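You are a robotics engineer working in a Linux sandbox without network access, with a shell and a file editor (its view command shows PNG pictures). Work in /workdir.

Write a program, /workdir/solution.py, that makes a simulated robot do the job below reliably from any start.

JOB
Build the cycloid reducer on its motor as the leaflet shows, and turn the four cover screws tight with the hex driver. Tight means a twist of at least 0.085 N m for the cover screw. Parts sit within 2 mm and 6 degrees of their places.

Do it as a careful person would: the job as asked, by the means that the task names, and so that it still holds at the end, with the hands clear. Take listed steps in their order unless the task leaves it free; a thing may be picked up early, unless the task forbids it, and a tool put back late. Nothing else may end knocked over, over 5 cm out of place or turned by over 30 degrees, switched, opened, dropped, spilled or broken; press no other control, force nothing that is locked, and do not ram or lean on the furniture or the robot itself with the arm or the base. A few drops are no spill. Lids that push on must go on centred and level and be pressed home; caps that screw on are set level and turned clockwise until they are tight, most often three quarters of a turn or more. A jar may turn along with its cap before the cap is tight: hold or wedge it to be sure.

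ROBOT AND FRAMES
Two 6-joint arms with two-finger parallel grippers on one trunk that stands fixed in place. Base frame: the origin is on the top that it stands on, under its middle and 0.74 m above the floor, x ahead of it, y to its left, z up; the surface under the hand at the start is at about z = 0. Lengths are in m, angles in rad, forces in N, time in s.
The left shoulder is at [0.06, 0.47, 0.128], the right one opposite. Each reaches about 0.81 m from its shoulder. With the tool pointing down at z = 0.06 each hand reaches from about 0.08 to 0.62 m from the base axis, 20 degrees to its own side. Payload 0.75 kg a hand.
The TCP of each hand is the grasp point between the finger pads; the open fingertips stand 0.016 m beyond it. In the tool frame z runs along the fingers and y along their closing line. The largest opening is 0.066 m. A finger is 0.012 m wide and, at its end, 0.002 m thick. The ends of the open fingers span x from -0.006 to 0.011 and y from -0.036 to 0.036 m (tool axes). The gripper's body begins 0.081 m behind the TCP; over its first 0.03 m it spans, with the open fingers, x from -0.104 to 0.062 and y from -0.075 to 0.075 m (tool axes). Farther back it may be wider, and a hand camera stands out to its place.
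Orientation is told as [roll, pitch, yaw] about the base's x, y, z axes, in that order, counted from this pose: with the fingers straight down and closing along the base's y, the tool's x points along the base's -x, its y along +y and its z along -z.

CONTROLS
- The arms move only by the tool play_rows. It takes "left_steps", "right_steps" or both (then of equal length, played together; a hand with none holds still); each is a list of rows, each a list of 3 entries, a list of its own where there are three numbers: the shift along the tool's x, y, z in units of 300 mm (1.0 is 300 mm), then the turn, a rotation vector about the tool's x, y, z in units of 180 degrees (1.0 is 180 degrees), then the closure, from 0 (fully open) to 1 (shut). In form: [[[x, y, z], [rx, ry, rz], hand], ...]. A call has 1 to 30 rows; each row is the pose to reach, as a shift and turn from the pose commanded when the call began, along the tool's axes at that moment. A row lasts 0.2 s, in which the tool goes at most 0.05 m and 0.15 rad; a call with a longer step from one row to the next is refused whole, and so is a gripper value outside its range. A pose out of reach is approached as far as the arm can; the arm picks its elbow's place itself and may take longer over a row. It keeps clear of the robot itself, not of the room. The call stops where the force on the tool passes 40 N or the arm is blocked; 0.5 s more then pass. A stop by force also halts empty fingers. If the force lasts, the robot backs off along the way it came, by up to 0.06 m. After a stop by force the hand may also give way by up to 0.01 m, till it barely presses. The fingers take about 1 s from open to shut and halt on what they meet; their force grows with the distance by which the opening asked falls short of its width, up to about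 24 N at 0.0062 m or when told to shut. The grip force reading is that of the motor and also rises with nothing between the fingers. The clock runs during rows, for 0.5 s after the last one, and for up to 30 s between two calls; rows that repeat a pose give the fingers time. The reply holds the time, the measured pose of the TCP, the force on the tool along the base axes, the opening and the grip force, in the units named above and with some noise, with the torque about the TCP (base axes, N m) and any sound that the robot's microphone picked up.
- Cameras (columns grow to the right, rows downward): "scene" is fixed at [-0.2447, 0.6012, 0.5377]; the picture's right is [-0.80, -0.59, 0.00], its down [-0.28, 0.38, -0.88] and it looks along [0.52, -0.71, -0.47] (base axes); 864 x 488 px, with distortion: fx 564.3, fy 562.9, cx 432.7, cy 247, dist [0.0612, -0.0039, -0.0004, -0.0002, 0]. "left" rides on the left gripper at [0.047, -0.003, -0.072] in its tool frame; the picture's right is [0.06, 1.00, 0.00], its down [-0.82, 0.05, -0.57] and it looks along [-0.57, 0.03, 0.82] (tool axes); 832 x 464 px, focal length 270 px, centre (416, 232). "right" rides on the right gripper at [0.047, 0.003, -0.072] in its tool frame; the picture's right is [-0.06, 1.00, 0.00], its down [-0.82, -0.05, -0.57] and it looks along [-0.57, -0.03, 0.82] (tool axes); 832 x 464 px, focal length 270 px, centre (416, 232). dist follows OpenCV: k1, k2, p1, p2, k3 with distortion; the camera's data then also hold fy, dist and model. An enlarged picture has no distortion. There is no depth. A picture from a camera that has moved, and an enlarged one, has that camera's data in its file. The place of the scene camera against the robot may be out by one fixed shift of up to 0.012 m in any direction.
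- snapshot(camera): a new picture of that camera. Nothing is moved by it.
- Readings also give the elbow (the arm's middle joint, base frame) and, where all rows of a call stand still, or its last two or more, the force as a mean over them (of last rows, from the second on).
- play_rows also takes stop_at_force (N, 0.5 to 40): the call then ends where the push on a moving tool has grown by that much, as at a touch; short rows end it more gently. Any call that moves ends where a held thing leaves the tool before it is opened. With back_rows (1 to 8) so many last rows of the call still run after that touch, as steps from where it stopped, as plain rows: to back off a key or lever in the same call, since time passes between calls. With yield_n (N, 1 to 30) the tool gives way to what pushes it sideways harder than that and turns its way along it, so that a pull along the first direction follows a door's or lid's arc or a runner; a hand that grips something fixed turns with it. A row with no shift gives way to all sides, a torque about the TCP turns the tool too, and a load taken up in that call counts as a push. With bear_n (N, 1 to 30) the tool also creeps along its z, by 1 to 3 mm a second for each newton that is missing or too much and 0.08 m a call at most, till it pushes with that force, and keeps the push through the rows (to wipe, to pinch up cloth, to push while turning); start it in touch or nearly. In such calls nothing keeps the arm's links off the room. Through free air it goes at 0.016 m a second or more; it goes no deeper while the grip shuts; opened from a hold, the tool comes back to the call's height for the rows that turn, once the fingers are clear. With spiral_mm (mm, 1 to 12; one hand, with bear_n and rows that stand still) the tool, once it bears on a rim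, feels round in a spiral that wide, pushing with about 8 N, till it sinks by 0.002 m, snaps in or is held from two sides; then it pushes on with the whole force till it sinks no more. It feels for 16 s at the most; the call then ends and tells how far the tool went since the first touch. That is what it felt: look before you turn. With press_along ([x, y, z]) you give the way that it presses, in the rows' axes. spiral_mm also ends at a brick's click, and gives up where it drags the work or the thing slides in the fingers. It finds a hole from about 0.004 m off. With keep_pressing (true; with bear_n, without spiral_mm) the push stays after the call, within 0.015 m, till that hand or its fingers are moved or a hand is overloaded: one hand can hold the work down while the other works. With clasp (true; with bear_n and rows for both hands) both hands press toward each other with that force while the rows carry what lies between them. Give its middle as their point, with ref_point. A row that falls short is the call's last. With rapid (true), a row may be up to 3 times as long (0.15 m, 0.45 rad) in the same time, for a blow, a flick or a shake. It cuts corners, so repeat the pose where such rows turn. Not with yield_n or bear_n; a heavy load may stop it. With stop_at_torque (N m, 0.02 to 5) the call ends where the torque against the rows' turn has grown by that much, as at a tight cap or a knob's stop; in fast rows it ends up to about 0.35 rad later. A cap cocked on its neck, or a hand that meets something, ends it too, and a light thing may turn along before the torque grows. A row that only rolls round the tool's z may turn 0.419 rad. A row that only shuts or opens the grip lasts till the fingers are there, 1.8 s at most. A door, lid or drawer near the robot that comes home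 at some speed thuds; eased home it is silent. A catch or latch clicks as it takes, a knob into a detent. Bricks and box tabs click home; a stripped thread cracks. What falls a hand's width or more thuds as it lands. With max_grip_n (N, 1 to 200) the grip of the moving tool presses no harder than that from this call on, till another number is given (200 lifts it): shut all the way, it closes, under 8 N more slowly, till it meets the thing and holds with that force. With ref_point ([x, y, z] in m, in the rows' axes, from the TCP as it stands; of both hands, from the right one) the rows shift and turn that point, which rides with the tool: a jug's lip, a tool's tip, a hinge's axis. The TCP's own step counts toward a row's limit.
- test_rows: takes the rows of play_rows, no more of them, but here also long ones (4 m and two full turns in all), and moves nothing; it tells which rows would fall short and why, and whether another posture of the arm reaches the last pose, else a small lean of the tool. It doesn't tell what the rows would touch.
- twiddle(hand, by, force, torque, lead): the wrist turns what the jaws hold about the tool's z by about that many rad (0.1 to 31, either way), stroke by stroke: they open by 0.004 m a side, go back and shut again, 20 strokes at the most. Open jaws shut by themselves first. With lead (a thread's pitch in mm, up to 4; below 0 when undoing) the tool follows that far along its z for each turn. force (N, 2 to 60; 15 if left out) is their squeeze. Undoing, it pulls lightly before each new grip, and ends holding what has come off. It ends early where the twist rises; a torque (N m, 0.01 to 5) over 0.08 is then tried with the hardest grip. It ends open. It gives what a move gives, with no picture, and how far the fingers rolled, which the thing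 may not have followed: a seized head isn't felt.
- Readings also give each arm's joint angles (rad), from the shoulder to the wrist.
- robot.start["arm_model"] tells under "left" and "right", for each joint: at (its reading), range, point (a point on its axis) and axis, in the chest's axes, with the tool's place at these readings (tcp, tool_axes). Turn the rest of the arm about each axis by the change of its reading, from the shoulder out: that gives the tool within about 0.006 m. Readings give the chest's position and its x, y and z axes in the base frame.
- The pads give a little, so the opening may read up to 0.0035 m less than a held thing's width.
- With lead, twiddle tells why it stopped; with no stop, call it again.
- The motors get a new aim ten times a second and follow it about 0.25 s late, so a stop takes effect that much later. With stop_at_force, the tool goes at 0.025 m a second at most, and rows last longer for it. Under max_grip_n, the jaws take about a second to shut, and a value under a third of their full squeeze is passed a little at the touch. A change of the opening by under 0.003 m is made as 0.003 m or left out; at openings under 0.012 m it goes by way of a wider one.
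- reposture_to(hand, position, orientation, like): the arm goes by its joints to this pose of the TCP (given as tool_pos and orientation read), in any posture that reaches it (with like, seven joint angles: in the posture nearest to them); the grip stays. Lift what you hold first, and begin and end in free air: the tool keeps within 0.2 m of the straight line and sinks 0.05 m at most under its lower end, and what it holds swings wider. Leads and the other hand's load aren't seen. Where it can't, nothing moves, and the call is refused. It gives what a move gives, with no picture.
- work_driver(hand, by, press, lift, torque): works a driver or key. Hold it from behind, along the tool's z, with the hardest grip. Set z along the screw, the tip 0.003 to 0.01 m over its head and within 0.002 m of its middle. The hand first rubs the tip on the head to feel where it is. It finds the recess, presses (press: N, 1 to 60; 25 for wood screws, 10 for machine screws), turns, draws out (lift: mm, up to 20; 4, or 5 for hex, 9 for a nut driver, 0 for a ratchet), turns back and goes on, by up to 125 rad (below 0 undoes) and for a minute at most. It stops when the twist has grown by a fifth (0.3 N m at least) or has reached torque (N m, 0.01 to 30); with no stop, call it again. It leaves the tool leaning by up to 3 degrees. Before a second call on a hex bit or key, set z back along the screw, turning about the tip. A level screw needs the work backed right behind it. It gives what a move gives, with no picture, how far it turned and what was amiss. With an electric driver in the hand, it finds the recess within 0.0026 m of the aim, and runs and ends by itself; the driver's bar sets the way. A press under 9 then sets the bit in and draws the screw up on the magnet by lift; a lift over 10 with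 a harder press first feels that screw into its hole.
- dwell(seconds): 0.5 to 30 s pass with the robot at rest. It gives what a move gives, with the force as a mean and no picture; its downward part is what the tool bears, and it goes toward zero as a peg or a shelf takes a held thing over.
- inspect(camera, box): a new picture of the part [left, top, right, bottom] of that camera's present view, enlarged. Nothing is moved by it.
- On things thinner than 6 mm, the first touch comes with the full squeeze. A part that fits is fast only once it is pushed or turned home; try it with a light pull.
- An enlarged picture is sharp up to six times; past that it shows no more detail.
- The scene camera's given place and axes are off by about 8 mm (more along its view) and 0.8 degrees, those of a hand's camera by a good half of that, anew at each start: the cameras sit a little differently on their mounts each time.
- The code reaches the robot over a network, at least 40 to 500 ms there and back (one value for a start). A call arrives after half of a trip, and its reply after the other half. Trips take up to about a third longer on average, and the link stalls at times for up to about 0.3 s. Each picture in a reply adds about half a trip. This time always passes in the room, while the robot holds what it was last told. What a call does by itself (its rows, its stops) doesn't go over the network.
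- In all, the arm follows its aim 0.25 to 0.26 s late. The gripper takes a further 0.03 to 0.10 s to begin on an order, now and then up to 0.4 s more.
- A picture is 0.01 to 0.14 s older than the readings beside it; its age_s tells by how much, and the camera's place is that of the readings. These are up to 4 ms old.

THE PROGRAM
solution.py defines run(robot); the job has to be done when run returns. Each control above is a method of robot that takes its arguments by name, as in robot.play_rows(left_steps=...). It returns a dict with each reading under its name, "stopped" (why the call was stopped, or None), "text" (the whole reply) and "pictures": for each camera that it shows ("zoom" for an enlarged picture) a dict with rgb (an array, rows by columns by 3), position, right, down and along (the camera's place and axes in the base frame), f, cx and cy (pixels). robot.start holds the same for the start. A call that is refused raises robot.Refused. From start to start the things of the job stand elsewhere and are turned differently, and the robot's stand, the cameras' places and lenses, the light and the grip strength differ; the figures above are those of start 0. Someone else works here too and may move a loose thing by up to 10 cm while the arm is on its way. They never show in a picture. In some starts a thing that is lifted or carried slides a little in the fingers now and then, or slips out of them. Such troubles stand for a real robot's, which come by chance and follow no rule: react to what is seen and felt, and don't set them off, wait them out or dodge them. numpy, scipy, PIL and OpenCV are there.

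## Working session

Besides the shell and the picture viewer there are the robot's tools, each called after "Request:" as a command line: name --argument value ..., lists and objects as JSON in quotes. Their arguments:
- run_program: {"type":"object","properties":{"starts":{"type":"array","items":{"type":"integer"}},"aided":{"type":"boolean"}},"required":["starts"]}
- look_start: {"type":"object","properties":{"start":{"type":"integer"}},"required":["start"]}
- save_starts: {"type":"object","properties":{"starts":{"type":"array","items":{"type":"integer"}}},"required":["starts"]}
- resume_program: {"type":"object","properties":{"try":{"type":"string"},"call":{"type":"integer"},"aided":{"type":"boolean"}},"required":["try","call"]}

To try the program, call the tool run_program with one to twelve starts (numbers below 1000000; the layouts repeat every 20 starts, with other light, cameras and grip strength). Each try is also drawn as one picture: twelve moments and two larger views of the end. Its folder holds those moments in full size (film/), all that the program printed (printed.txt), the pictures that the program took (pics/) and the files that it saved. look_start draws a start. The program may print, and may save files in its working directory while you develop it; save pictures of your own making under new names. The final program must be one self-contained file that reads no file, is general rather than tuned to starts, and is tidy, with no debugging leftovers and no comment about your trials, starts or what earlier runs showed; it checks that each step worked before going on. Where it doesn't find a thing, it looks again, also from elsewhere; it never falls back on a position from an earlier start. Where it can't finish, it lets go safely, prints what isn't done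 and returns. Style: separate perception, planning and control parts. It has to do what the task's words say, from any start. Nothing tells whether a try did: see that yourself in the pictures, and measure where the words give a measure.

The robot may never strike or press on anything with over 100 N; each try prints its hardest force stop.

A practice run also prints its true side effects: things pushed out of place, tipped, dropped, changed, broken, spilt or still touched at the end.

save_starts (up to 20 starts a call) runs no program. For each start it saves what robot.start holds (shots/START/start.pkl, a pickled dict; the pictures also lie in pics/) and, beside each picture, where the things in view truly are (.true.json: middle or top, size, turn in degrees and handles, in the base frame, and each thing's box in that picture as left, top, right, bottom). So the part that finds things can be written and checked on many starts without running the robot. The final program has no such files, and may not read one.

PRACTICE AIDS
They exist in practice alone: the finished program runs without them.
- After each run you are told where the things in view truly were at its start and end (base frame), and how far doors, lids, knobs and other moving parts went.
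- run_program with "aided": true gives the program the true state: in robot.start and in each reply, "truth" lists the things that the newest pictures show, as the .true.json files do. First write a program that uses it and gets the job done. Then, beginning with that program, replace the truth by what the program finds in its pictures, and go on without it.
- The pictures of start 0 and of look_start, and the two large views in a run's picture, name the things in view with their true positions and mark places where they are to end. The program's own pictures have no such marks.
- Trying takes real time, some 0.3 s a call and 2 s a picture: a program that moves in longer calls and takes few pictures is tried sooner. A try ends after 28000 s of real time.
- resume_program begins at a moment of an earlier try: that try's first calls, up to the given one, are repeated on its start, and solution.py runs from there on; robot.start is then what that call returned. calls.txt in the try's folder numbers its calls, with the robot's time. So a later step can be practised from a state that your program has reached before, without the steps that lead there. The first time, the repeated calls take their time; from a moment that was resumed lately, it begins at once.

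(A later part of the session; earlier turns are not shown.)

```bash
cd /workdir && cat src/f_arm.py
```

```text
# ======================================================================================
# Control: one arm with its hand and camera
# ======================================================================================


class Trouble(Exception):
    """A step did not go as planned."""


class Stopped(Trouble):
    """The robot ended a move early."""


class Arm:
    """Moves one arm.  Poses are those of the real fingers; aim is the pose last commanded, as it is read.

    load is the thing in the fingers and held its pose in the hand's frame.
    last_free is the last pose to which the hand was lowered without being held up.
    """

    def __init__(self, robot, side):
        self.robot, self.side, self.chain = robot, side, Chain(side)
        self.note(robot.start)
        self.aim, self.sought, self.aim_known = self.chain.command(self.angles), self.angles, False
        self.closure, self.trim = 0.0, np.zeros(6)
        self.lens = View(robot.start["pictures"][side])
        self.mount = self.given_mount = inverse(self.reading) @ self.lens.camera
        self.load, self.held, self.last_free, self.parked = None, None, None, False

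    def note(self, reply):
        turn = Rotation.from_euler("xyz", reply[self.side + "_orientation"]).as_matrix() @ FINGERS_DOWN
        self.opening, self.twist = reply[self.side + "_grip_width"], reply[self.side + "_torque"][2]
        self.angles = np.delete(reply[self.side + "_joint angles"], 2)
        self.read(pose(reply[self.side + "_tool_pos"], turn))
        return reply

    def read(self, reading):
        angles = self.chain.angles(reading)
        self.reading, self.angles = reading, self.angles if angles is None else angles

    @property
    def hand(self):
        return self.chain.true_hand(self.angles)

    def posture(self, hand):
        angles = self.chain.reach(hand)
        if angles is None:
            raise Trouble("a pose is beyond the %s arm's reach" % self.side)
        return angles

    def play(self, aims, **options):
        """Commands these poses, in rows that are short enough."""
        rows = []
        for last, aim in zip([self.aim] + aims, aims):
            step = difference(aim, last)
            count = math.ceil(max(norm(step[:3]) / 0.048, norm(step[3:]) / 0.145, 1))
            rows += [between(last, aim, (k + 1) / count) for k in range(count)]
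        while rows:
            twists = []
            while rows and len(twists) < 30 and (not twists or norm(twists[-1][3:]) < 2.6):
                last = rows.pop(0)
                twists.append(pose_twist(inverse(self.aim) @ last))
            steps = [[(twist[:3] / 0.3).tolist(), (twist[3:] / math.pi).tolist(), self.closure] for twist in twists]
            reply = self.note(self.robot.play_rows(**{self.side + "_steps": steps}, **options))
            self.aim = last
            if reply["stopped"] or "out of reach" in reply["text"]:
                self.aim = self.reading if "now the measured" in reply["text"] else self.chain.command(self.angles)
                self.sought, self.aim_known = self.angles, False
                raise Stopped(reply["stopped"] or "the %s arm fell short" % self.side)

    def move(self, postures, press=0.0, point=(0, 0, 0), **options):
        """Goes through these joint angles row by row, making up for the joints' sag and friction."""
        aims = [self.chain.command(angles, np.clip((angles - earlier) / 0.002, -1, 1), force, point)
                for angles, earlier, force in zip(postures, [self.sought] * 3 + postures, press * np.ones(len(postures)))]
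        self.sought, self.parked = postures[-1], False
        self.play([pose(aim[:3, 3] + self.trim[:3], rot(self.trim[3:]) @ aim[:3, :3]) for aim in aims], **options)

    def renew_aim(self):
        """Orders the present pose outright, so that the commanded pose is known."""
        aim = self.chain.command(self.angles)
        turn = Rotation.from_matrix(aim[:3, :3] @ FINGERS_DOWN).as_euler("xyz")
        self.note(self.robot.reposture_to(hand=self.side, position=aim[:3, 3].tolist(), orientation=turn.tolist(),
                                          like=np.insert(self.angles, 2, 0).tolist()))
        self.aim, self.aim_known, self.sought = aim, True, self.angles

    def travel(self, obstacles, goal):
        """Goes to these joint angles round the obstacles."""
        if not self.aim_known:
            self.renew_aim()
        load = apply(self.held, self.load.kind.points) if self.load else None
        corners = plan_route(obstacles, self.chain, self.angles, goal, self.opening, load)
        if corners is None:
            raise Trouble("no clear way for the %s arm" % self.side)
        postures = [self.angles]
        for corner in corners:
            postures += row_steps(self.chain, postures[-1], corner) + [corner]
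        self.sought, self.trim = self.angles, np.zeros(6)
        self.move(postures)

    def glide(self, hand, step=0.008, **options):
        """Goes straight to a pose, by at most this shift a row."""
        start = self.chain.true_hand(self.sought)
        way = difference(hand, start)
        count = math.ceil(max(norm(way[:3]) / step, norm(way[3:]) / 0.1, 1) - 1e-6)
        self.move([self.posture(between(start, hand, (k + 1) / count)) for k in range(count)], **options)

    def rise(self, height):
        """Goes straight up, and toward the shoulder where the arm is too short for that."""
        self.glide(self.chain.true_hand(raised(self.chain, self.sought, height)))

    def sink(self, hand, height):
        """Comes down to this height over a pose by stages, and at each makes up for what the joints are off."""
        for extra, gain in ((0.009, 0.8), (0.004, 0.5), (0.0, 0.35)):
            goal = shifted(hand, (height + extra) * UP)
            self.sought = self.angles
            self.glide(goal, 0.003)
            self.trim += gain * difference(goal, self.hand)

    def height_over(self, hand):
        return self.hand[2, 3] - hand[2, 3]

    def lower(self, hand, beyond=0.0, step=0.003):
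        """Goes down to a pose, or that much beyond, or till it meets something; gives the height that is left."""
        height = min(self.chain.true_hand(self.sought)[2, 3] - hand[2, 3], self.height_over(hand) + 0.001)
        self.last_free = self.hand
        while True:
            height, before = max(height - step, -beyond), self.height_over(hand)
            self.glide(shifted(hand, height * UP), 0.001)
            left = self.height_over(hand)
            moved = before - left > 0.4 * step
            if moved:
                self.last_free = self.hand
            if height == -beyond or left - height > (step + 0.002 if moved else max(1.1 * step, 0.0026)):
                return left

    def circle(self, hand, point, radius, force):
        """Circles over a pose, at the present height, while this point of the hand presses straight down."""
        middle = shifted(hand, (self.height_over(hand) - 0.001) * UP)
        sizes = np.r_[np.linspace(0.3, 1, 6), np.ones(6), np.linspace(1, 0, 8)]
        self.move([self.posture(shifted(middle, size * radius * level(0.8 * k))) for k, size in enumerate(sizes)],
                  force, point)
        return self.height_over(hand)

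    def push(self, hand, point, most):
        """Presses this point of the hand down toward a pose, the harder the less it gives."""
        force = 8
        with contextlib.suppress(Stopped):
            while force <= most:
                before = self.height_over(hand)
                self.glide(shifted(hand, max(before - 0.003, 0) * UP), 0.001, press=force, point=point)
                force += 4 if before - self.height_over(hand) < 0.0015 else 0

    def grip(self, opening):
        closure = float(np.clip(1 - opening / FULL_OPENING, 0, 1))
        if closure != self.closure:
            self.closure = closure
            self.play([self.aim])

    def picture(self, box):
        view = View(self.robot.inspect(camera=self.side, box=[float(edge) for edge in box])["pictures"]["zoom"])
        self.read(view.camera @ inverse(self.given_mount))
        view.camera = self.hand @ self.mount
        block_fingers(view, self.hand, self.opening)
        return view

    def look(self, point, radius):
        """An enlarged picture of what lies within radius of this point."""
        local = apply(inverse(self.hand @ self.mount), point)
        size = np.array([self.lens.width, self.lens.height])
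        half = size / 2 / np.clip(size[1] / 2 * local[2] ** 2 / norm(local) / radius / self.lens.f, 1, 6)
        middle = np.clip(self.lens.pixels(local), half, size - half)
        return self.picture([*(middle - half), *(middle + half)])

    def find_mount(self):
        """Finds the camera's seat on the hand from where it sees the open fingertips."""
        view = self.picture([187, 20, 645, 275.4])
        fit = fit_fingers(view, self.hand, self.opening)
        if fit.share > 0.8:
            self.mount = inverse(fit.pose) @ view.camera
        return fit.share > 0.8
```

```bash
cd /workdir && cat src/g_cell.py src/i_drive.py
```

```text
# ======================================================================================
# Control: both arms in the scene, and going to look at things
# ======================================================================================


class Cell:
    """Both arms, what they know of the scene, and the hand poses at which something went wrong."""

    def __init__(self, robot):
        self.arms = [Arm(robot, "left"), Arm(robot, "right")]
        self.scene, self.setbacks, self.active = Scene(), [], self.arms[0]

    def planner(self, thing):
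        return Planner(self.scene, self.arms, thing, self.setbacks)

    def park(self, arm):
        if not arm.parked:
            self.active = arm
            home = pose([0.3, 0.44 * arm.chain.outward, 0.32], hand_rotation(0))
            arm.travel(self.scene.obstacles(arm.load), arm.posture(home))
            arm.parked = True

    def go(self, arm, angles):
        """Takes one arm to these joint angles, with the other out of its way."""
        self.park(self.arms[arm is self.arms[0]])
        self.active = arm
        arm.travel(self.scene.obstacles(arm.load), angles)


class Scout:
    """Takes the cameras to where they see what is needed, and keeps the scene up to date."""

    WIDE = [187, 0, 645, 255.4]
    FAR_VIEWS = [(0, -0.2, 0.27), (0.8, -0.1, 0.27), (-0.8, -0.1, 0.27), (0, -0.5, 0.29)]
    NEAR_VIEWS = [(0, -0.6, 0.19), (0.7, -0.5, 0.2), (1.2, -0.6, 0.19), (1.6, 0, 0.19), (0.5, 0.3, 0.2), (0, 0, 0.17),
                  (-0.5, 0.3, 0.2), (-1.6, 0, 0.19), (-1.2, -0.6, 0.19), (-0.7, -0.5, 0.2)]

    def __init__(self, cell):
        self.cell, self.scene = cell, cell.scene
        self.calibration = Calibration([arm.chain for arm in cell.arms])
        self.surveys = 0

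    def survey(self):
        """Pictures of the whole bench, each time from other places, as (arm, joint angles, view)."""
        aside, self.surveys = (0, 0.06, -0.03, 0.12)[self.surveys % 4], self.surveys + 1
        shots = []
        for arm in sorted(self.cell.arms, key=lambda arm: arm.parked):
            for angles in survey_postures(arm.chain, aside):
                self.cell.go(arm, angles)
                arm.grip(FULL_OPENING)
                view = arm.picture(self.WIDE)
                shots.append((arm, arm.angles, view))
        return shots

    @staticmethod
    def views(shots):
        """The views, placed by what is known of the arms by now."""
        for arm, angles, view in shots:
            view.camera = arm.chain.true_hand(angles) @ arm.mount
        return [view for _, _, view in shots]

    def find_mount(self, arm):
        for x, y in ((0.3, 0.44), (0.24, 0.3), (0.34, 0.34), (0.2, 0.2), (0.3, 0.2)):
            self.cell.go(arm, arm.posture(pose([x, y * arm.chain.outward, 0.32], hand_rotation(0, 0.15))))
            if arm.find_mount():
                return
        raise Trouble("the %s camera doesn't make out its fingers" % arm.side)

    def calibrate(self, arm, motor, vantages):
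        """Looks at the motor, believed to be at this pose, from several sides; tells how often it was made out."""
        shape, obstacles, before = motor_shape(), self.scene.obstacles(), self.calibration.count(arm.chain)
        for yaw, pitch, distance in vantages:
            rotation = hand_rotation(heading(motor[:3, 3] - arm.chain.shoulder) + yaw, pitch)
            angles = vantage(arm.chain, arm.mount, motor[:3, 3], rotation, distance)
            if strain(arm.chain, angles) < 0.5 and obstacles.arm_gap(arm.chain, angles, FULL_OPENING) > 0.015:
                self.cell.go(arm, angles)
                reach, sweep = ((0.055, 6.2), (0.02, 0.2), (0.008, 0.1))[min(self.calibration.count(arm.chain), 2)]
                view = arm.look(motor[:3, 3], 0.067 + reach)
                fit = fit_motor(view, shape, motor, reach, sweep)
                if fit.share > 0.45:
                    self.calibration.add(arm.chain, arm.angles, fit)
                    motor = self.calibration.motor
        return self.calibration.count(arm.chain) - before

    def get_bearings(self):
        """Finds the cameras' seats, the arms' errors, the fixtures and the parts."""
        arms = self.cell.arms
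        for arm in arms:
            self.find_mount(arm)
        for _ in range(4):
            shots = self.survey()
            for _, place in spot(self.views(shots), "motor")[:2]:
                for arm in sorted(arms, key=lambda arm: arm.parked):
                    if self.calibration.count(arm.chain) < 2:
                        known = self.calibration.motor
                        self.calibrate(arm, shifted(place, PLATE_HEIGHT * UP) if known is None else known, self.FAR_VIEWS)
            if all(self.calibration.count(arm.chain) for arm in arms) and self.scene.find_fixtures(self.views(shots)):
                break
        else:
            raise Trouble("the motor, the driver, the rack or the leaflet was not found")
        self.scene.fixtures["motor"] = self.calibration.motor
        if not all([self.calibrate(arm, self.calibration.motor, self.NEAR_VIEWS) for arm in arms]):
            raise Trouble("the motor was not made out from close by")
        self.scene.fixtures["motor"] = self.calibration.motor
        self.scene.find_fixtures(self.views(shots))
        self.scene.find_parts(self.views(shots))

    def face(self, thing, preferred=None):
        """Takes an arm to where it has a free view of a thing; gives that arm."""
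        kind, obstacles = thing.kind, self.scene.obstacles()
        pitches = (-0.75, -0.6, -0.45) if kind in (FLANGE, DRIVER) else (0, -0.2, 0.2, -0.4, 0.4, -0.6)
        point = obstacles.above(np.array([*thing.middle[:2], apply(thing.pose, kind.points)[:, 2].max()]))
        for arm in sorted(self.cell.arms, key=lambda arm: (arm is not preferred, norm(arm.chain.shoulder - point))):
            angles = choose_vantage(obstacles, arm, point, 0.13 + 1.2 * min(kind.size, 0.05), pitches, self.cell.setbacks)
            if angles is not None:
                self.cell.go(arm, angles)
                arm.grip(FULL_OPENING)
                return arm
        raise Trouble("no clear view of the %s" % kind.name)

    def observe(self, thing, preferred=None):
        """Measures the pose of a thing that rests somewhere."""
        kind = thing.kind
        fit = fit_fallen(self.face(thing, preferred).look(thing.middle, kind.size + 0.014), kind, thing.pose, 0.012)
        if fit.share < 0.55:
            thing.doubts += 1
            raise Trouble("the %s is not where it was seen" % kind.name)
        thing.pose = shifted(fit.pose, max(-apply(fit.pose, kind.points)[:, 2].min(), 0) * UP)

    def check_hold(self, arm):
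        """Measures how the load lies in the fingers."""
        kind = arm.load.kind
        view = arm.look(apply(arm.hand @ arm.held, kind.middle), kind.size + 0.008)
        for play in (1, 2.5, 5)[:3 if kind is DRIVER else 2]:
            fit = fit_held(view, kind, arm.hand, arm.held, play)
            if fit.share > (0.6 if kind is DRIVER else 0.7):
                break
        if fit.share < (0.42 if kind is FLANGE else 0.5):
            raise Trouble("the %s does not lie in the fingers as it should" % kind.name)
        arm.held = inverse(arm.hand) @ fit.pose

    @staticmethod
    def look_past_load(arm, point, radius):
        view = arm.look(point, radius)
        for block in placed(arm.load.kind.slabs, arm.hand @ arm.held) if arm.load else ():
            view.block(view.project(slab_points([block])), view.f / 150)
        return view

    def sight(self, arm, seat):
        """The pose of a seat on the motor, as this arm finds it in its present posture."""
        motor = self.scene.fixtures["motor"]
        fit = fit_assembly(self.look_past_load(arm, apply(motor, seat[:3, 3]), 0.055), self.scene.assembly(), motor)
        return (fit.pose if fit.share > 0.4 and fit.count > 100 else motor) @ seat

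    def sight_hole(self, arm, seat):
        """The pose of a screw's seat, going by the hole in the cover."""
        seen = self.sight(arm, seat)
        mouth = apply(seen, (COVER_TOP - seat[2, 3]) * UP)
        fit = fit_hole(self.look_past_load(arm, mouth, 0.012), mouth, 0.0012)
        shift = fit.pose[:3, 3] - mouth
        return shifted(seen, shift) if fit.share > 0.6 and fit.count > 20 and norm(shift) < 0.0018 else seen


# ======================================================================================
# Control: driving the screws
# ======================================================================================

THREAD_PITCH = 1.0 * MM
SOCKET_DEPTH = 3.6 * MM
SOCKET_PLAY = 4 * DEG
LEAD_IN = 7 * DEG
TIGHT_TWIST = 0.2
STRAIGHTEN = 0.6


class Socket:
    """The socket in a screw's head: where its rim is, the yaw at which the bit fits, and how far it has yet to sink."""

    def __init__(self, top, yaw, left):
        self.top, self.yaw, self.left, self.turned = top, yaw, left, 0.0

    @property
    def nearly_down(self):
        return self.left < 0.0017

    def follow(self, yaw):
        """Takes in that the screw was turned to this yaw."""
        sunk = (self.yaw - yaw) / (2 * math.pi) * THREAD_PITCH
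        self.turned += self.yaw - yaw
        self.top, self.yaw, self.left = self.top - sunk * UP, yaw, self.left - sunk

    def wind_back(self, high):
        """Takes for its yaw the greatest one, up to high, at which the bit fits too."""
        self.yaw = high - (high - self.yaw) % SIXTH


class Driver:
    """Works the hex driver stroke by stroke.  first_hold is how it lay in the hand when it was taken.

    twists are the joint angles and the torques read so far while turning the present screw.
    """

    def __init__(self, cell, scout, fitter):
        self.cell, self.scene, self.scout, self.fitter = cell, cell.scene, scout, fitter
        self.first_hold, self.aim, self.twists = None, None, []

    @property
    def arm(self):
        return next((arm for arm in self.cell.arms if arm.load and arm.load.kind is DRIVER), None)

    @property
    def tip(self):
        return apply(self.arm.hand, self.arm.held[:3, 3])

    def hand_for(self, tip, yaw):
        return pose(tip, rot_z(yaw)) @ inverse(self.arm.held)

    def slipped(self):
        moved = pose_twist(inverse(self.first_hold) @ self.arm.held)
        return norm(moved[3:]) > 8 * DEG or abs(moved[2]) > 0.007

    def span(self, screw):
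        return stroke_span(self.scene.obstacles(self.scene.tool), self.arm.chain, self.arm.held, screw.top)

    def guide(self, top, stations, press=0.0, straighten=0.0, **options):
        """Takes the bit through stations, each a yaw and the height (mm) of its tip over a point.

        With straighten, the hand leans so as to undo that share of the driver's slip in the fingers.
        """
        arm = self.arm
        grasp = inverse(straightened(arm.held, self.first_hold, straighten))
        arm.move([arm.posture(pose(top + height * MM * UP, rot_z(yaw)) @ grasp) for yaw, height in stations],
                 press, arm.held[:3, 3], **options)

    def go_beside(self, point, yaw):
        """Brings the bit next to a point, so that the camera has a free view of it."""
        arm, hand = self.arm, self.hand_for(point, yaw)
        ahead = unit((point - apply(hand, arm.mount[:3, 3])) * (1, 1, 0))
        self.cell.go(arm, arm.posture(shifted(hand, 0.022 * UP - 0.03 * ahead + 0.014 * np.cross(UP, ahead))))
        self.scout.check_hold(arm)

    def poise(self, point, yaw):
        """Brings the bit's tip exactly over a point, and close to it."""
        self.arm.sink(self.hand_for(point, yaw), 0.004)
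        self.arm.sought = self.arm.angles

    def equip(self, screws):
        """Sees to it that an arm holds the driver in a way that suits the first of these screws."""
        if self.arm and (self.slipped() or not self.span(screws[0])):
            self.stow()
        if not self.arm:
            tool, heads = self.scene.tool, [screw.top for screw in screws]
            self.scout.observe(tool)
            plan = plan_driver(self.scene.obstacles(tool), self.cell.arms, tool.pose, heads, self.cell.setbacks)
            if plan.arm is None:
                raise Trouble("no way to bring the driver to the screw")
            self.first_hold = inverse(plan.grasp.hand)
            self.fitter.take(plan.arm, tool, plan.grasp)
            self.scout.check_hold(plan.arm)
            self.first_hold = plan.arm.held

    def enter_stand(self, mouth, yaw):
        """Sets the bit down on the stand till it finds the hole; gives where that is."""
        arm, aim = self.arm, Aim(0.55 * MM)
        self.cell.go(arm, arm.posture(self.hand_for(mouth + 0.016 * UP, yaw)))
        for _ in range(20):
            shift = aim.shift
            self.poise(mouth + shift, yaw)
            self.guide(mouth + shift, [(yaw, z) for z in (3, 2, 1, 0, -1, -2, -3, -4, -5, -5)])
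            if self.tip[2] < mouth[2] - 0.0025:
                return mouth + shift
            aim.learn((shift + self.tip - mouth) / 2, False)
            self.guide(mouth + shift, [(yaw, z) for z in (-1, 3, 7, 11, 16)])
            self.scout.check_hold(arm)
        raise Trouble("the bit does not find the hole in the stand")

    def stow(self):
        """Puts the driver back into its stand as it stood."""
        arm, tool = self.arm, self.scene.tool
        mouth, yaw = apply(tool.pose, STAND_DEPTH * UP), heading(tool.pose[:3, 0])
        self.go_beside(mouth, yaw)
        fit = fit_hole(arm.look(mouth, 0.02), mouth, 0.005)
        foot = self.enter_stand(fit.pose[:3, 3] if fit.share > 0.6 else mouth, yaw) - STAND_DEPTH * UP
        if arm.lower(self.hand_for(foot, yaw)) > 0.005:
            raise Trouble("the driver does not go down in its stand")
        self.fitter.release(arm)
        fit = fit_resting(arm.look(tool.middle, DRIVER.size + 0.012), DRIVER, pose(foot, rot_z(yaw)), 0.005, 0.3)
        if fit.share < 0.35:
            raise Trouble("the driver is not to be seen in its stand")
        tool.pose = pose(foot, rot_z(heading(fit.pose[:3, 0])))

    def sight(self, screw, yaw):
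        """Measures a screw's head from beside the driver."""
        arm, motor = self.arm, self.scene.fixtures["motor"]
        self.go_beside(screw.top, yaw)
        place = pose([*apply(inverse(motor), screw.top)[:2], TIGHT_HEIGHT])
        tight = self.scout.sight(arm, place)
        view = arm.look(screw.top, 0.02)
        fit = fit_seated(view, SCREW, tight, np.arange(0, 0.008, 0.0015))
        if fit.share < 0.6:
            raise Trouble("a screw's head is not to be seen")
        left = fit.pose[2, 3] - tight[2, 3]
        screw.pose = motor @ shifted(place, left * UP)
        return Socket(apply(fit.pose, SCREW.height * UP), heading(fit_socket(view, fit.pose).pose[:3, 0]), left)

    def set_bit(self, socket):
        """Presses the bit onto the head, turning it through the socket's play; True if it went in."""
        shift, yaw = self.aim.shift, socket.yaw
        self.poise(socket.top + shift, yaw + LEAD_IN)
        stations = [(yaw + LEAD_IN, z) for z in (3, 1, -1, -2, -2)] + [(yaw + a * DEG, -2) for a in (5, 3, 1, -1, -2)]
        self.guide(socket.top + shift, stations, np.r_[0, 0, 0, 3, 7, [10] * 5])
        felt = self.tip - socket.top
        entered = felt[2] < -0.6 * SOCKET_DEPTH
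        self.aim.learn((shift + felt) / 2, entered)
        if entered:
            socket.top = socket.top + 0.4 * (felt[2] + SOCKET_DEPTH) * UP
        else:
            socket.follow(yaw - SOCKET_PLAY)
        return entered

    def resists(self):
        """Whether the twist that is read now is well over those read before in like postures."""
        arm = self.arm
        self.twists.append((arm.angles, arm.twist))
        usual = np.median([twist for _, twist in self.twists]) + 0.1
        alike = [twist for angles, twist in self.twists if norm(angles - arm.angles) < 0.15]
        return arm.twist > min(usual, *alike) + TIGHT_TWIST

    def turn(self, socket, end):
        """Turns the screw clockwise, by short steps near the end of its thread; True as soon as it resists."""
        arm, start = self.arm, socket.yaw - 2 * DEG
        step, row = (0.27, 0.07) if socket.nearly_down else (6, 0.125)
        marks = np.linspace(start, end, math.ceil((start - end) / step) + 1)
        for high, low in zip(marks, marks[1:]):
            stations = [(yaw, -2) for yaw in np.linspace(high, low, math.ceil((high - low) / row) + 1)[1:]]
            try:
                self.guide(socket.top + self.aim.shift, stations, 6, STRAIGHTEN, stop_at_torque=TIGHT_TWIST)
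                resisted = self.resists()
            except Stopped as stop:
                if "torque" not in str(stop):
                    raise
                arm.renew_aim()
                resisted = True
            if resisted:
                socket.follow(low + wrap(heading((arm.hand @ arm.held)[:3, 0]) - low, 2 * math.pi) + 2 * SOCKET_PLAY)
                return True
            socket.follow(low + SOCKET_PLAY)
        return False

    def return_stroke(self, socket, high):
        """Draws the bit out of the socket and takes it back to where the next stroke begins."""
        start = socket.yaw
        socket.wind_back(high)
        back = np.linspace(start, socket.yaw + LEAD_IN, math.ceil((socket.yaw - start) / 0.135) + 2)
        stations = [(start, z) for z in (-2, -2, 2, 6, 10, 14)] + [(yaw, 15) for yaw in back]
        self.guide(socket.top + self.aim.shift, stations, np.r_[4, np.zeros(len(stations) - 1)], STRAIGHTEN)
        self.scout.check_hold(self.arm)

    def work(self, socket, low, high):
        """Makes strokes between these yaws for as long as that goes well; True once the screw resists."""
        arm, misses, resisted = self.arm, 0, False
        socket.wind_back(high)
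        self.cell.go(arm, arm.posture(self.hand_for(socket.top + 0.016 * UP, socket.yaw + LEAD_IN)))
        while not resisted and misses < 2 and socket.left > -0.002 and not self.slipped():
            misses = 0 if self.set_bit(socket) else misses + 1
            resisted = not misses and self.turn(socket, low)
            self.return_stroke(socket, high)
        return resisted

    def tighten(self, screws):
        """Turns the first of these screws till, with its head seen to be down, it resists from the outset."""
        screw, self.aim, self.twists = screws[0], Aim(0.8 * MM), []
        lowest, stalls = math.inf, 0
        while stalls < 8:
            self.equip(screws)
            span = self.span(screw)
            if not span:
                raise Trouble("no room to turn the driver")
            socket = self.sight(screw, span[1])
            lowest, stalls = (socket.left, 0) if socket.left < lowest - 0.0004 else (lowest, stalls + 1)
            down = socket.nearly_down
            if self.work(socket, *span) and down and socket.turned < 40 * DEG:
                screw.tight = True
                return
        raise Trouble("a screw does not get tight")
```

```bash
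cd /workdir && cat src/z_run.py src/e2_scene.py src/e4_drive.py; cat dev.py
```

```text
# ======================================================================================
# The job
# ======================================================================================


class Job:
    def __init__(self, robot):
        self.robot, self.cell = robot, Cell(robot)
        self.scene, self.scout = self.cell.scene, Scout(self.cell)
        self.fitter = Fitter(self.cell, self.scout)
        self.driver = Driver(self.cell, self.scout, self.fitter)
        self.unsure, self.cam_true = False, False

    def persist(self, step, tries):
        """Runs a step; after trouble it backs off and tries again."""
        for _ in range(tries):
            try:
                return step()
            except (Trouble, self.robot.Refused) as trouble:
                print("Trying again, since", trouble)
                with contextlib.suppress(Trouble, self.robot.Refused):
                    self.back_off()
        raise Trouble("too many tries")

    def back_off(self):
        """Remembers where it went wrong, and lifts the hand off whatever it touches."""
        arm, self.unsure = self.cell.active, True
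        self.cell.setbacks.append((arm, arm.hand))
        if arm.load and arm.opening < 0.6 * arm.load.kind.width:
            self.scene.things.remove(arm.load)
            arm.load = None
        if not arm.load:
            arm.grip(max(arm.opening, FULL_OPENING * (1 - arm.closure)) + PLAY * (arm.closure == 1))
        if arm.hand[2, 3] < 0.25:
            arm.rise(HOVER)

    def empty_hands(self):
        for arm in self.cell.arms:
            if arm is self.driver.arm:
                self.driver.stow()
            elif arm.load:
                plan = self.cell.planner(arm.load).put_away(arm)
                if plan.arm is None:
                    raise Trouble("no place to set the %s down" % arm.load.kind.name)
                self.fitter.set_down(arm, plan.target)

    def fit_next(self, kind):
        self.empty_hands()
        if self.unsure or not self.scene.loose(kind):
            self.scene.find_parts(self.scout.views(self.scout.survey()))
            self.unsure = False
        if not self.scene.loose(kind):
            raise Trouble("no %s is to be seen" % kind.name)
        self.fitter.fit(self.scene.next_seat(kind))

    def fit_all(self, kind):
        while len(self.scene.seated(kind)) < kind.count:
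            self.cell.setbacks.clear()
            self.persist(lambda: self.fit_next(kind), 10)

    def tighten_all(self):
        """Tightens the screws crosswise."""
        screws = self.scene.seated(SCREW)
        screws = [screw for screw in screws[::2] + screws[1::2] if not screw.tight]
        while screws:
            self.cell.setbacks.clear()
            self.persist(lambda: self.driver.tighten(screws), 5)
            screws.pop(0)

    def build(self):
        self.persist(self.scout.get_bearings, 3)
        for kind in PARTS:
            self.fit_all(kind)
            if kind is DISC and not self.scene.seated(FLANGE):
                with contextlib.suppress(Trouble):
                    self.persist(self.fitter.true_cam, 2)
                    self.cam_true = True
        self.tighten_all()

    def leave(self):
        self.empty_hands()
        for arm in sorted(self.cell.arms, key=lambda arm: arm is not self.cell.active):
            self.cell.park(arm)

    def undone(self):
        missing = ["%d of %d %s not fitted" % (kind.count - len(self.scene.seated(kind)), kind.count, kind.name)
                   for kind in PARTS if len(self.scene.seated(kind)) < kind.count]
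        slack = SCREW.count - sum(screw.tight for screw in self.scene.seated(SCREW))
        return (missing + ["%d screws not tight" % slack] * (slack > 0) + ["the cam not set true"] * (not self.cam_true)
                + ["the %s still in the hand" % arm.load.kind.name for arm in self.cell.arms if arm.load])


def run(robot):
    job = Job(robot)
    with contextlib.suppress(Trouble):
        job.build()
    with contextlib.suppress(Trouble):
        job.persist(job.leave, 4)
    print("Not done: " + "; ".join(job.undone()) if job.undone() else "The reducer is built and its screws are tight.")
# ======================================================================================
# Planning: what stands where
# ======================================================================================

MOTOR_SLABS = ([slab(-60, -49, 2, (84, 64)), slab(-49, 0, 8, (55, 55)), slab(0, 16, 5), slab(0, 27, 3)]
               + [slab(0, 21, 3, at=at) for at in PINS] + [slab(0, 29, 9, at=at) for at in POSTS])
RACK_SLABS = [slab(0, 16, 0, (80, 12)), slab(0, 4, 0, (91, 12))]
STAND_SLABS = [slab(0, 45, 0, (18, 18)), slab(0, 4, 0, (31, 18))]
LEAFLET_SLABS = [(pose([0.094, 0, 0.121], rot_y(28.5 * DEG)), np.array([0.025, 0.218, 0.154]), 0.0),
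                 slab(0, 120, 0, (60, 218), (135, 0))]
UNKNOWN_SLABS = [slab(0, 150, 0, (400, 600), (400, 0)), slab(0, 280, 0, (140, 600), (700, 0))]
ROBOT_SLABS = ([slab(0, 44, 50), slab(0, 102, 36), (pose([-0.093, 0, 0.4], rot_y(-0.3)), np.array([0, 0, 0.33]), 0.02)]
               + [slab(0, high, radius, at=(60, y)) for high, radius in ((24, 110), (104, 86), (155, 54)) for y in (-470, 470)])


STAND_DEPTH = 0.041
COVER_TOP = 0.0327
TIGHT_HEIGHT = COVER_TOP - 0.016
CAM_SEAT = pose([0.003, 0, 0])


class Seat:
    """A part's place in the motor's frame.  It may first meet something at entry above there,
    and the fingers have to bring it to within slack.  It is looked at from rise above."""

    def __init__(self, kind, placement, entry, slack=0.0025):
        self.kind, self.pose, self.entry, self.slack = kind, placement, entry, slack
        self.rise = entry + (0.024 if kind is SCREW else 0.018)


def placed(slabs, placement):
    return [(placement @ middle, half, radius) for middle, half, radius in slabs]


class Thing:
    """A part or the driver; doubts counts how often it was not found at its pose."""

    def __init__(self, kind, placement, seated=False):
        self.kind, self.pose, self.seated, self.tight, self.doubts = kind, placement, seated, False, 0

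    @property
    def middle(self):
        return apply(self.pose, self.kind.middle)

    @property
    def top(self):
        return apply(self.pose, self.kind.height * UP)

    @property
    def on_motor(self):
        return self.middle[2] > PLATE_HEIGHT


class Scene:
    """The fixtures, by name, and the loose and the fitted things."""

    SLABS = {"motor": MOTOR_SLABS, "rack": RACK_SLABS, "stand": STAND_SLABS, "leaflet": LEAFLET_SLABS,
             "unknown": UNKNOWN_SLABS}

    def __init__(self):
        self.fixtures, self.things, self.tool = {"unknown": pose()}, [], None

    def seated(self, kind):
        return [thing for thing in self.things if thing.kind is kind and thing.seated]

    def loose(self, kind):
        return [thing for thing in self.things if thing.kind is kind and not thing.seated]

    def obstacles(self, without=None, things=True):
        slabs = list(ROBOT_SLABS)
        for name, placement in self.fixtures.items():
            slabs += placed(self.SLABS[name], placement)
        for thing in self.things if things else ():
            if thing is not without:
                slabs += placed(thing.kind.slabs, thing.pose)
        return Obstacles(slabs)

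    def next_seat(self, kind):
        count = len(self.seated(kind))
        if kind is ROLLER:
            return Seat(kind, pose([*PINS[count] * MM, 0]), 0.021)
        if kind is CAM:
            return Seat(kind, CAM_SEAT, 0.027)
        if kind is DISC:
            return Seat(kind, CAM_SEAT @ pose(rotation=rot_z(30 * DEG)), 0.021)
        if kind is FLANGE:
            return Seat(kind, pose(0.0005 * UP, rot_z(30 * DEG)), 0.021)
        if kind is BEARING:
            return Seat(kind, pose(0.022 * UP), 0.029, 0.031)
        if kind is COVER:
            return Seat(kind, pose(0.026 * UP), 0.025, 0.0015)
        return Seat(kind, pose([*POSTS[count] * MM, 0.023]), 0.010)

    def assembly(self):
        """The shape of the motor with what has been fitted to it, screws apart."""
        shape = motor_shape()
        for thing in self.things:
            if thing.seated and thing.kind not in (SCREW, DRIVER):
                shape.add(thing.kind.shape, inverse(self.fixtures["motor"]) @ thing.pose)
        return shape

    def find_fixtures(self, views):
        """Takes the rack, the leaflet and the driver in its stand from views of the bench; True if all were seen."""
        names = ["rack", "leaflet"]
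        found = {name: spot(views, name) for name in [*names, "driver"]}
        if not all(found.values()):
            return False
        self.fixtures.pop("unknown", None)
        self.fixtures.update({name: found[name][0][1] for name in names})
        place = found["driver"][0][1][:3, 3]
        self.fixtures["stand"] = pose(place, self.fixtures["rack"][:3, :3])
        self.tool = Thing(DRIVER, pose(place + 0.004 * UP), seated=True)
        self.things = [self.tool]
        return True

    def find_parts(self, views):
        """Replaces the loose parts by those that the views of the bench show."""
        self.things = [thing for thing in self.things if thing.seated or (thing.on_motor and thing.doubts < 2)]
        cover, fixed = self.obstacles(), self.obstacles(things=False)
        for kind in PARTS:
            missing = kind.count - sum(thing.kind is kind for thing in self.things)
            for _, found in spot(views, kind.name) if missing else ():
                point = found[:3, 3] + 0.007 * UP
                eyes = [view.camera[:3, 3] for view in views if view.shows(view.project(point))[0]]
                if missing and not all(cover.hides(point, eye) for eye in eyes):
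                    self.things.append(Thing(kind, kind.resting(fixed.support(point), heading(found[:3, 0]), kind.tilts[0])))
                    missing -= 1


# ======================================================================================
# Planning: the driver's grasp and its strokes
# ======================================================================================

SIXTH = 60 * DEG


def driver_grasp(yaw, lean):
    """The hand in the driver's frame, on two flats of the handle, with the camera on the lower side."""
    rotation = hand_rotation(yaw, -lean)
    return pose(DRIVER.hold * UP - rotation @ HANDLE_PAD, rotation)


def straightened(held, straight, share):
    """The driver's pose in the hand, swung part of the way back to a former direction about the fingers' hold."""
    return turned(held, HANDLE_PAD, share * rot_vector(turn_onto(held[:3, 2], straight[:3, 2])))


def stroke_span(obstacles, chain, held, head):
    """The least and the greatest yaw of the widest stroke that the arm can make on this screw head, or None."""
    yaws = np.arange(120) * 6 * DEG
    postures = []
    for yaw in yaws[:60]:
        low, high = (chain.reach(pose(head + lift * UP, rot_z(yaw)) @ inverse(held)) for lift in (-0.004, 0.012))
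        easy = max(strain(chain, low), strain(chain, high)) < 1.5
        postures.append(low if easy and obstacles.arm_gap(chain, low, DRIVER.width) > 0.012 else None)
    best, first = (0.0, 0.0), 0
    for k, (before, here) in enumerate(zip(postures * 2, (postures * 2)[1:]), 1):
        if before is None or here is None or np.abs(here - before).max() > 0.3:
            first = k
        best = max(best, (yaws[first], yaws[k]), key=lambda span: span[1] - span[0])
    sixths = min(int((best[1] - best[0] - 14 * DEG) // SIXTH), 4)
    return tuple(sum(best) / 2 + way * (sixths * SIXTH + 5 * DEG) / 2 for way in (-1, 1)) if sixths > 0 else None


def plan_driver(obstacles, arms, placement, heads, setbacks):
    """The arm and grasp that serve the first of these screw heads, and the others as well as may be."""
    best = Plan()
    for arm in arms:
        for lean in np.array([15, 24, 30, 35, 39]) * DEG:
            hands = [driver_grasp(k * SIXTH, lean) for k in range(6)]
            costs = [approach_cost(obstacles, arm.chain, placement @ hand, DRIVER.width + PLAY, 0.07)
                     + setback_cost(setbacks, arm, placement @ hand) for hand in hands]
            if min(costs) < math.inf:
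                hand = hands[np.argmin(costs)]
                strokes = [stroke_span(obstacles, arm.chain, inverse(hand), head) for head in heads]
                cost = min(costs) + sum(2 * (1 + lean) / (span[1] - span[0]) if span else 4 for span in strokes)
                if strokes[0] and cost < best.cost:
                    best = Plan(cost, arm, Grasp(hand, DRIVER.width, 0.0))
    return best


"""dev harness: logs, overlays, resumable state"""
import os,sys,pickle,time,traceback,copy
import sol
from sol import *
from s3 import NAMES
np.set_printoptions(linewidth=200,suppress=True,precision=1)
def mmdeg(t): return np.round(np.asarray(t)*[1000,1000,1000,57.3,57.3,57.3],1)
G=dict(calls=0,t=0,truth=[],n=0,depth=0,t0=time.time(),reply=None,trouble=0)
def log(*a):
    if G.get('quiet') and a[0]=='sink': return
    with open('log.txt','a') as f: print('[%d %.0fs]'%(G['calls'],G['t'])+' '*G['depth'],*a,file=f)
class Spy:
    def __init__(s,r): s.r=r;s.start=r.start;s.Refused=r.Refused
    def __getattr__(s,k):
        if k.startswith('__'): raise AttributeError(k)
        def f(**kw):
            if time.time()-G['t0']>G.get('max_real',4000): raise SystemExit_()
            G['calls']+=1;r=getattr(s.r,k)(**kw);G['t']=r.get('time',G['t'])
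            if 'truth' in r and r.get('pictures'): G['truth']=r['truth']
            if 'left_force' in r: G['reply']=r
            x=[l for l in r['text'].split('\n') if l and not l.startswith(('stops so far','time','left_','right_','chest','left joints','right joints'))]
            if x and k!='inspect': log('TEXT',k,' | '.join(x)[:300])
            return r
        return f
def overlay(view,shape,T,im=None,col=(255,0,255),r=12):
    im=view.rgb[...,::-1].copy() if im is None else im
    cs,_=cv2.findContours(view.blocked,cv2.RETR_LIST,cv2.CHAIN_APPROX_SIMPLE);cv2.drawContours(im,cs,-1,(0,160,255),1)
    _,px,_=visible_edges(view,shape,T)
    for u in px: cv2.circle(im,tuple(np.round((u-0.5)*16).astype(int).tolist()),r,col,-1,cv2.LINE_AA,4)
    return im
def vstate(s):
    d={k:v for k,v in s.__dict__.items() if k not in('colours','_blurred','rgb','blocked')}
    d['jpg']=cv2.imencode('.jpg',s.rgb,[1,97,cv2.IMWRITE_JPEG_SAMPLING_FACTOR,cv2.IMWRITE_JPEG_SAMPLING_FACTOR_444])[1];d['png']=cv2.imencode('.png',s.blocked)[1];return d
def vload(s,d):
    s.__dict__.update(d);s.rgb=cv2.imdecode(s.__dict__.pop('jpg'),1);s.blocked=cv2.imdecode(s.__dict__.pop('png'),0);s._blurred={}
View.__getstate__=vstate;View.__setstate__=vload
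def kind_named(n): return getattr(sol,n.upper())
Kind.__reduce__=lambda s:(kind_named,(s.name,))
def terr(kind,T):
    c=apply(T,kind.middle);ts=[t for t in G['truth'] if NAMES.get(t['name'])==kind.name]
    if not ts: return ''
    t=min(ts,key=lambda t:norm(c-t['centre']));s='true-err %s'%((c-t['centre'])*1000)
    if kind.period and kind is not DRIVER: s+=' yaw %.1f'%(wrap(heading(T[:3,0])-(t['yaw']+{'cam':0,'cover':0}.get(kind.name,30))*DEG,kind.period)/DEG)
    return s+' tilt %s'%t['tilt']
nest=[0]
def spyfit(name,describe):
    old=getattr(sol,name)
    def f(*a,**kw):
        nest[0]+=1;t=time.process_time()
        try: r=old(*a,**kw)
        finally: nest[0]-=1
        if nest[0]==0:
            G['n']+=1;view,shape,guess,kind=describe(*a);os.makedirs('fits',exist_ok=True);fn='fits/%03d_%s%s'%(G['n'],name[4:],'_'+kind.name if kind else '')
            cv2.imwrite(fn+'.jpg',overlay(view,shape,r.pose));pickle.dump((name,a,kw,r.pose,G['truth']),open(fn+'.pkl','wb'))
            c=kind.middle if kind else np.zeros(3)
            log(fn[5:],'%.2f/%d'%(r.share,r.count),mmdeg(difference(r.pose@pose(c),guess@pose(c))),terr(kind,r.pose) if kind else '','%.1fs'%(time.process_time()-t))
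        return r
    setattr(sol,name,f)
def spy(cls,name,before=None,after=None):
    old=getattr(cls,name)
    def f(*a,**kw):
        if before: log(name,before(*a,**kw))
        G['depth']+=1
        try: r=old(*a,**kw)
        finally: G['depth']-=1
        if after: log(name,'->',after(r,*a,**kw))
        return r
    setattr(cls,name,f)
def force(A): return 'F%s'%G['reply'][A.side+'_force']
def lean(H): return 'lean %.0f'%(math.acos(min(1,-H[2,2]))/DEG)
def install():
    spyfit('fit_fingers',lambda v,h,o:(v,finger_shape(o),h,None))
    spyfit('fit_motor',lambda v,s,g,*r:(v,s,g,None))
    spyfit('fit_resting',lambda v,k,p,*a:(v,k.shape_at(p),p,k))
    spyfit('fit_fallen',lambda v,k,p,*a:(v,k.shape_at(p),p,k))
    spyfit('fit_placed',lambda v,k,p,*a:(v,k.shape_at(p),p,k))
    spyfit('fit_held',lambda v,k,h,g,*a:(v,held_screw_shape() if k is SCREW else k.shape,h@g,k))
    spyfit('fit_assembly',lambda v,s,m,*a:(v,s,m,None))
    spyfit('fit_seated',lambda v,k,s,*a:(v,head_shape() if k is SCREW else k.shape,s,k))
    spy(Arm,'sink',after=lambda r,A,H,h:'%s trim %s'%(mmdeg(difference(A.hand,shifted(H,h*UP))),A.trim[:3]*1000))
    spy(Arm,'lower',after=lambda r,A,H,*a:'%s %s'%(mmdeg(difference(A.hand,H)),force(A)))
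    spy(Arm,'circle',after=lambda r,A,H,*a:'%s %s %s'%(mmdeg(difference(A.hand,H)),force(A),a[1:]))
    spy(Arm,'push',after=lambda r,A,H,*a:'%s %s'%(mmdeg(difference(A.hand,H)),force(A)))
    spy(Fitter,'take',lambda s,A,t,g:'%s %s at %s %s cost %.1f'%(A.side,t.kind.name,np.round(t.middle*1000),lean(t.pose@g.hand),g.cost),lambda r,s,A,*a:'w %.1f'%(A.opening*1000))
    spy(Fitter,'set_down',lambda s,A,T:T[:3,3]*1000)
    spy(Fitter,'insert',lambda s,A,*a:'%s %s'%(A.side,lean(A.hand)))
    spy(Fitter,'press_home',lambda s,t,*a:'',lambda r,*a:r.side)
    spy(Fitter,'fit',lambda s,seat:'===== %s %d'%(seat.kind.name,len(s.scene.seated(seat.kind))))
    spy(Scene,'find_parts',after=lambda r,s,v:'%s'%{k.name:len(s.loose(k)) for k in PARTS if s.loose(k)})
    spy(Scene,'find_fixtures',after=lambda r,s,v:'%s %s'%(r,{k:(np.round(p[:2,3]*1000).tolist(),round(heading(p[:3,0])/DEG)) for k,p in s.fixtures.items()}))
    def tz(top): return [t['foot_top_z'][1] for t in G['truth'] if t['name']=='cover screw' and norm(np.array(t['centre'][:2])-top[:2])<.018]
    def ty(top): return [t['yaw'] for t in G['truth'] if t['name']=='cover screw' and norm(np.array(t['centre'][:2])-top[:2])<.018]
    def hd(s): return mmdeg(pose_twist(inverse(s.first_hold)@s.arm.held))
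    oldpo=Driver.poise
    def poise(s,p,y):
        G['quiet']=1
        try: oldpo(s,p,y)
        finally: G['quiet']=0
        G['poised']=s.tip-p
    Driver.poise=poise
    oldpk=Driver.set_bit
    def set_bit(s,k):
        top=k.top;m=s.aim.shift;y0=k.yaw;r=oldpk(s,k)
        log('peck yaw %.0f (%s) aim %s poised %s tip %s %s left %.1f T %s held %s %s hy %.0f'%(y0/DEG,[round(wrap(y0-(y+30)*DEG,SIXTH)/DEG) for y in ty(top)],m[:2]*1000,G['poised'][:2]*1000,(s.tip-top)*1000,'in' if r else 'OUT',k.left*1000,tz(top),hd(s),tq(s.arm),heading(s.arm.hand[:3,1])/DEG));return r
    Driver.set_bit=set_bit
    def tq(A): return 'Q%.2f'%G['reply'][A.side+'_torque'][2]
    oldre=Driver.resists
    def resists(s):
        r=oldre(s);G.setdefault('steps',[]).append('%.2f%s'%(s.arm.twist,'!'*bool(r)));return r
    Driver.resists=resists
    spy(Driver,'turn',after=lambda r,s,k,e:'%.0f tip %s %s %s'%(e/DEG,(s.tip-k.top)*1000,('STOP yaw %.0f turned %.0f'%(k.yaw/DEG,k.turned/DEG))*r,' '.join(G.pop('steps',[]))))
    spy(Aim,'learn',lambda s,sh,e:'' if 0 else '%s %s'%(s.shift[:2]*1000,sh[:2]*1000)) if G.get('aims') else 0
    spy(Driver,'sight',after=lambda r,s,sc,y:'left %.1f T %s'%(r.left*1000,tz(r.top)))
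    spy(Driver,'enter_stand',lambda s,m,y:'seen-rest %s'%((m-apply(s.scene.tool.pose,STAND_DEPTH*UP))*1000),lambda r,s,m,y:'shift %s tip %s hy %.0f'%((r-m)*1000,(s.tip-m)*1000,heading(s.arm.hand[:3,1])/DEG))
    spyfit('fit_hole',lambda v,m,r:(v,Shape(0.3).ring(3.4,0),pose(m),None))
    oldct=sol.cam_twist
    def cam_twist(v,seat):
        r=oldct(v,seat);G['n']+=1;fn='fits/%03d_camtwist'%G['n'];P=seat@pose(rotation=rot_z(r))
        cv2.imwrite(fn+'.jpg',overlay(v,CAM.shape,P));pickle.dump(('cam_twist',(v,seat),{},P,G['truth']),open(fn+'.pkl','wb'))
        log(fn[5:],'%.1f'%(r/DEG),'true',[wrap(t['yaw']+90,360) for t in G['truth'] if NAMES.get(t['name'])=='cam']);return r
    sol.cam_twist=cam_twist
    spy(Driver,'stow',lambda s:'')
    spy(Driver,'tighten',lambda s,sc:'===== %d left'%len(sc))
    old=Job.back_off
    def back_off(s):
        G['trouble']+=1;log('TROUBLE',repr(sys.exc_info()[1]));
        if G['trouble']>G.get('max_trouble',99): raise SystemExit_()
        return old(s)
    Job.back_off=back_off
    oldp=Job.persist
    def persist(s,step,tries):
        r=s.robot;s.robot=None
        for A in s.cell.arms: A.robot=None
        pickle.dump((s,G['n']),open('state_%d.pkl'%G['calls'],'wb'));s.robot=r
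        for A in s.cell.arms: A.robot=r
        if G.get('until') and G['until'](s): raise SystemExit_()
        return oldp(s,step,tries)
    Job.persist=persist
class SystemExit_(Exception): pass
def go(robot,state=None,body=None,**kw):
    G.update(kw);install();robot=Spy(robot)
    try:
        if state is None: body(Job(robot)) if body else sol.run(robot)
        else:
            job,G['n']=pickle.load(open(state,'rb'));job.robot=robot
            for A in job.cell.arms: A.robot=robot
            job.driver.__dict__={**Driver(job.cell,job.scout,job.fitter).__dict__,**job.driver.__dict__}
            job.__dict__.setdefault('cam_true',True);Thing.doubts=0
            G['calls']=int(state.split('_')[-1][:-4])
            if body: body(job)
            else:
                Scout.get_bearings=lambda s:None;Job.__new__=lambda c,*a:job if a else object.__new__(c);Job.__init__=lambda s,r:None
                sol.run(robot)
    except SystemExit_: print('stopped by dev')
    except Exception: log(traceback.format_exc());print(traceback.format_exc()[-600:])
    print('calls',G['calls'],'sim %.0f'%G['t'],'real %.0f'%(time.time()-G['t0']),'troubles',G['trouble'])
```

```bash
cd /workdir && sed -i 's/seated_\\w+/placed_\\w+/' u40.py && cat u40.py && python3 u40.py runs/064* 2>&1 | cut -c1-220 | head -60
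```

```text
import re,glob,sys
for f in sorted(glob.glob(sys.argv[1]+'/log.txt')):
    L=open(f).read().split('\n');out=[];cur=None
    for l in L:
        m=re.search(r'===== (\w+) (\d)',l)
        if m: kind=m.group(1);cur=None
        m=re.search(r'insert (\w+) lean (\d+)',l)
        if m: cur=[kind,m.group(1)[0],m.group(2),0];out.append(cur)
        if cur and 'sink' in l: cur[3]+=1
        if cur and 'placed_' in l: cur.append(re.search(r'placed_\w+ (\S+)/',l).group(1));cur=None
    print(f.split('/')[1],' '.join('%s%s:%d%s'%(c[0][:2],c[1]+c[2] if c[0]=='screw' else '',c[3],'(%s)'%c[4] if len(c)>4 and float(c[4])<.6 else '') for c in out))
064_start121 fl:1 be:1 co:2 scr49:1 scr50:1 scl50:1 scr49:1
```

```bash
cd /workdir && grep -n "===== bearing" -A45 runs/064_start137/log.txt | cut -c1-200 | head -70
```

```text
51:[133 202s] fit ===== bearing 0
52-[136 210s]  035_fallen_bearing 0.79/442 [-0.2  1.3 -1.5  0.   0.1 -0. ] true-err [19.3  0.3 -1.5] tilt 0 0.0s
53-[136 210s]  take right bearing at [ 355. -109.    6.] lean 0 cost 0.0
54-[139 217s]   036_resting_bearing 0.74/442 [-0.6 -0.6 -1.9  0.1 -0.2  0. ] true-err [18.6 -0.3 -1.8] tilt 0 0.1s
55-[142 220s]   sink -> [-0.1 -0.1 -1.9 -0.1  0.1 -0.2] trim [ 0.3 -0.1 -0.4]
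56-[146 226s]   lower -> [ 0.5 -0.7 -0.7  0.   0.1 -0. ] F[-1.4, 0.0, 3.3]
57-[148 229s]  take -> w 41.3
58-[149 231s]  insert right lean 0
59-[150 231s]   037_held_bearing 0.74/383 [-1.5 -0.8  1.5 -0.  -0.   0. ] true-err [18.8 -0.4 -1.3] tilt 0 0.1s
60-[151 231s]   038_assembly 0.64/925 [-0.  -0.2 -0.2  0.2 -0.2  0.1]  0.1s
61-[154 235s]   sink -> [ 1.2 -0.5 -0.2 -0.1  0.1 -0.1] trim [ 0.   0.6 -0.3]
62-[157 239s]   lower -> [ 2.   1.1 26.8  0.7 -0.3 -0.1] F[6.3, 11.1, 9.5]
63-[158 243s]  circle -> [ 1.1 -0.2 26.7  0.1  0.  -0.2] F[2.9, 6.2, 4.5] (0.002, 5)
64-[162 246s]  039_placed_bearing 0.80/422 [ 4.2  0.8 22.5 -6.  25.4  1.3] true-err [19.4 -0.5 -1.7] tilt 27 0.6s
65-[162 246s]  press_home 
66-[167 260s]   040_assembly 0.60/1406 [-0.3 -0.3 -0.2 -0.  -0.2  0. ]  0.1s
67-[170 264s]   sink -> [ 1.2  1.4 -2.   0.3 -0.   0.3] trim [-0.1  0.   0.2]
68-[180 276s]   lower -> [-1.8 -1.5  9.7 -0.5 -0.3 -0.2] F[1.7, -3.6, 13.1]
69-[188 283s]    TEXT play_rows stopped in row 1 (left hand): the force on the tool passed its limit at 40 N (the readings are from after the stop); the commanded pose is now the measured one
70-[188 283s]   push -> [-1.9 -0.5  5.1 -0.2 -0.8 -0.1] F[3.4, -6.3, 4.4]
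71-[189 285s]  press_home -> left
72-[190 285s]  041_placed_bearing 0.16/442 [-0.1  0.1 15.5  0.3 -0.4  0. ] true-err [12.2 -1.2 -5.7] tilt 48 0.6s
73-[190 285s] TROUBLE Trouble('the bearing is not on its seat')
74-[220 319s] find_parts -> {'roller': 7, 'cam': 1, 'disc': 1, 'bearing': 1, 'cover': 1, 'screw': 4}
75:[220 319s] fit ===== bearing 0
76-[223 329s]  042_assembly 0.68/1461 [ 0.2  0.1 -0.4  0.   0.1 -0. ]  0.1s
77-[224 329s]  043_placed_bearing 0.17/442 [ 0.2  0.  12.9 -0.1  0.   0. ] true-err [12.8 -0.9 -8.4] tilt 48 0.7s
78-[226 331s]  044_fallen_bearing 0.15/442 [  1.7   0.4  -5.5   6.1 -25.1   0.3] true-err [18.1 -0.1 -4.2] tilt 48 0.1s
79-[226 331s] TROUBLE Trouble('the bearing is not where it was seen')
80-[252 359s] find_parts -> {'roller': 7, 'cam': 1, 'disc': 1, 'bearing': 1, 'cover': 1, 'screw': 4}
81:[252 359s] fit ===== bearing 0
82-[256 372s]  045_assembly 0.73/1419 [-0.1 -0.   0.1 -0.1 -0.2 -0.1]  0.1s
83-[257 372s]  046_placed_bearing 0.19/442 [ 0.  -0.3  1.4 -1.1 -0.  -0. ] true-err [ 12.3  -1.3 -19.6] tilt 48 0.6s
84-[259 374s]  047_fallen_bearing 0.22/422 [  7.6   2.6 -11.7   6.1 -25.    0.3] true-err [ 24.    2.1 -10.3] tilt 48 0.1s
85-[259 374s] TROUBLE Trouble('the bearing is not where it was seen')
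86-[286 407s] find_parts -> {'roller': 7, 'cam': 1, 'disc': 1, 'cover': 1, 'screw': 4}
87-[286 407s] TROUBLE Trouble('no bearing is to be seen')
88-[311 438s] find_parts -> {'roller': 7, 'cam': 1, 'disc': 1, 'cover': 1, 'screw': 4}
89-[311 438s] TROUBLE Trouble('no bearing is to be seen')
90-[336 468s] find_parts -> {'roller': 7, 'cam': 1, 'disc': 1, 'cover': 1, 'screw': 4}
91-[336 468s] TROUBLE Trouble('no bearing is to be seen')
92-[361 498s] find_parts -> {'roller': 7, 'cam': 1, 'disc': 1, 'cover': 1, 'screw': 4}
93-[361 498s] TROUBLE Trouble('no bearing is to be seen')
94-[386 528s] find_parts -> {'roller': 7, 'cam': 1, 'disc': 1, 'cover': 1, 'screw': 4}
95-[386 528s] TROUBLE Trouble('no bearing is to be seen')
96-[411 560s] find_parts -> {'roller': 7, 'cam': 1, 'disc': 1, 'cover': 1, 'screw': 4}
97-[411 560s] TROUBLE Trouble('no bearing is to be seen')
```

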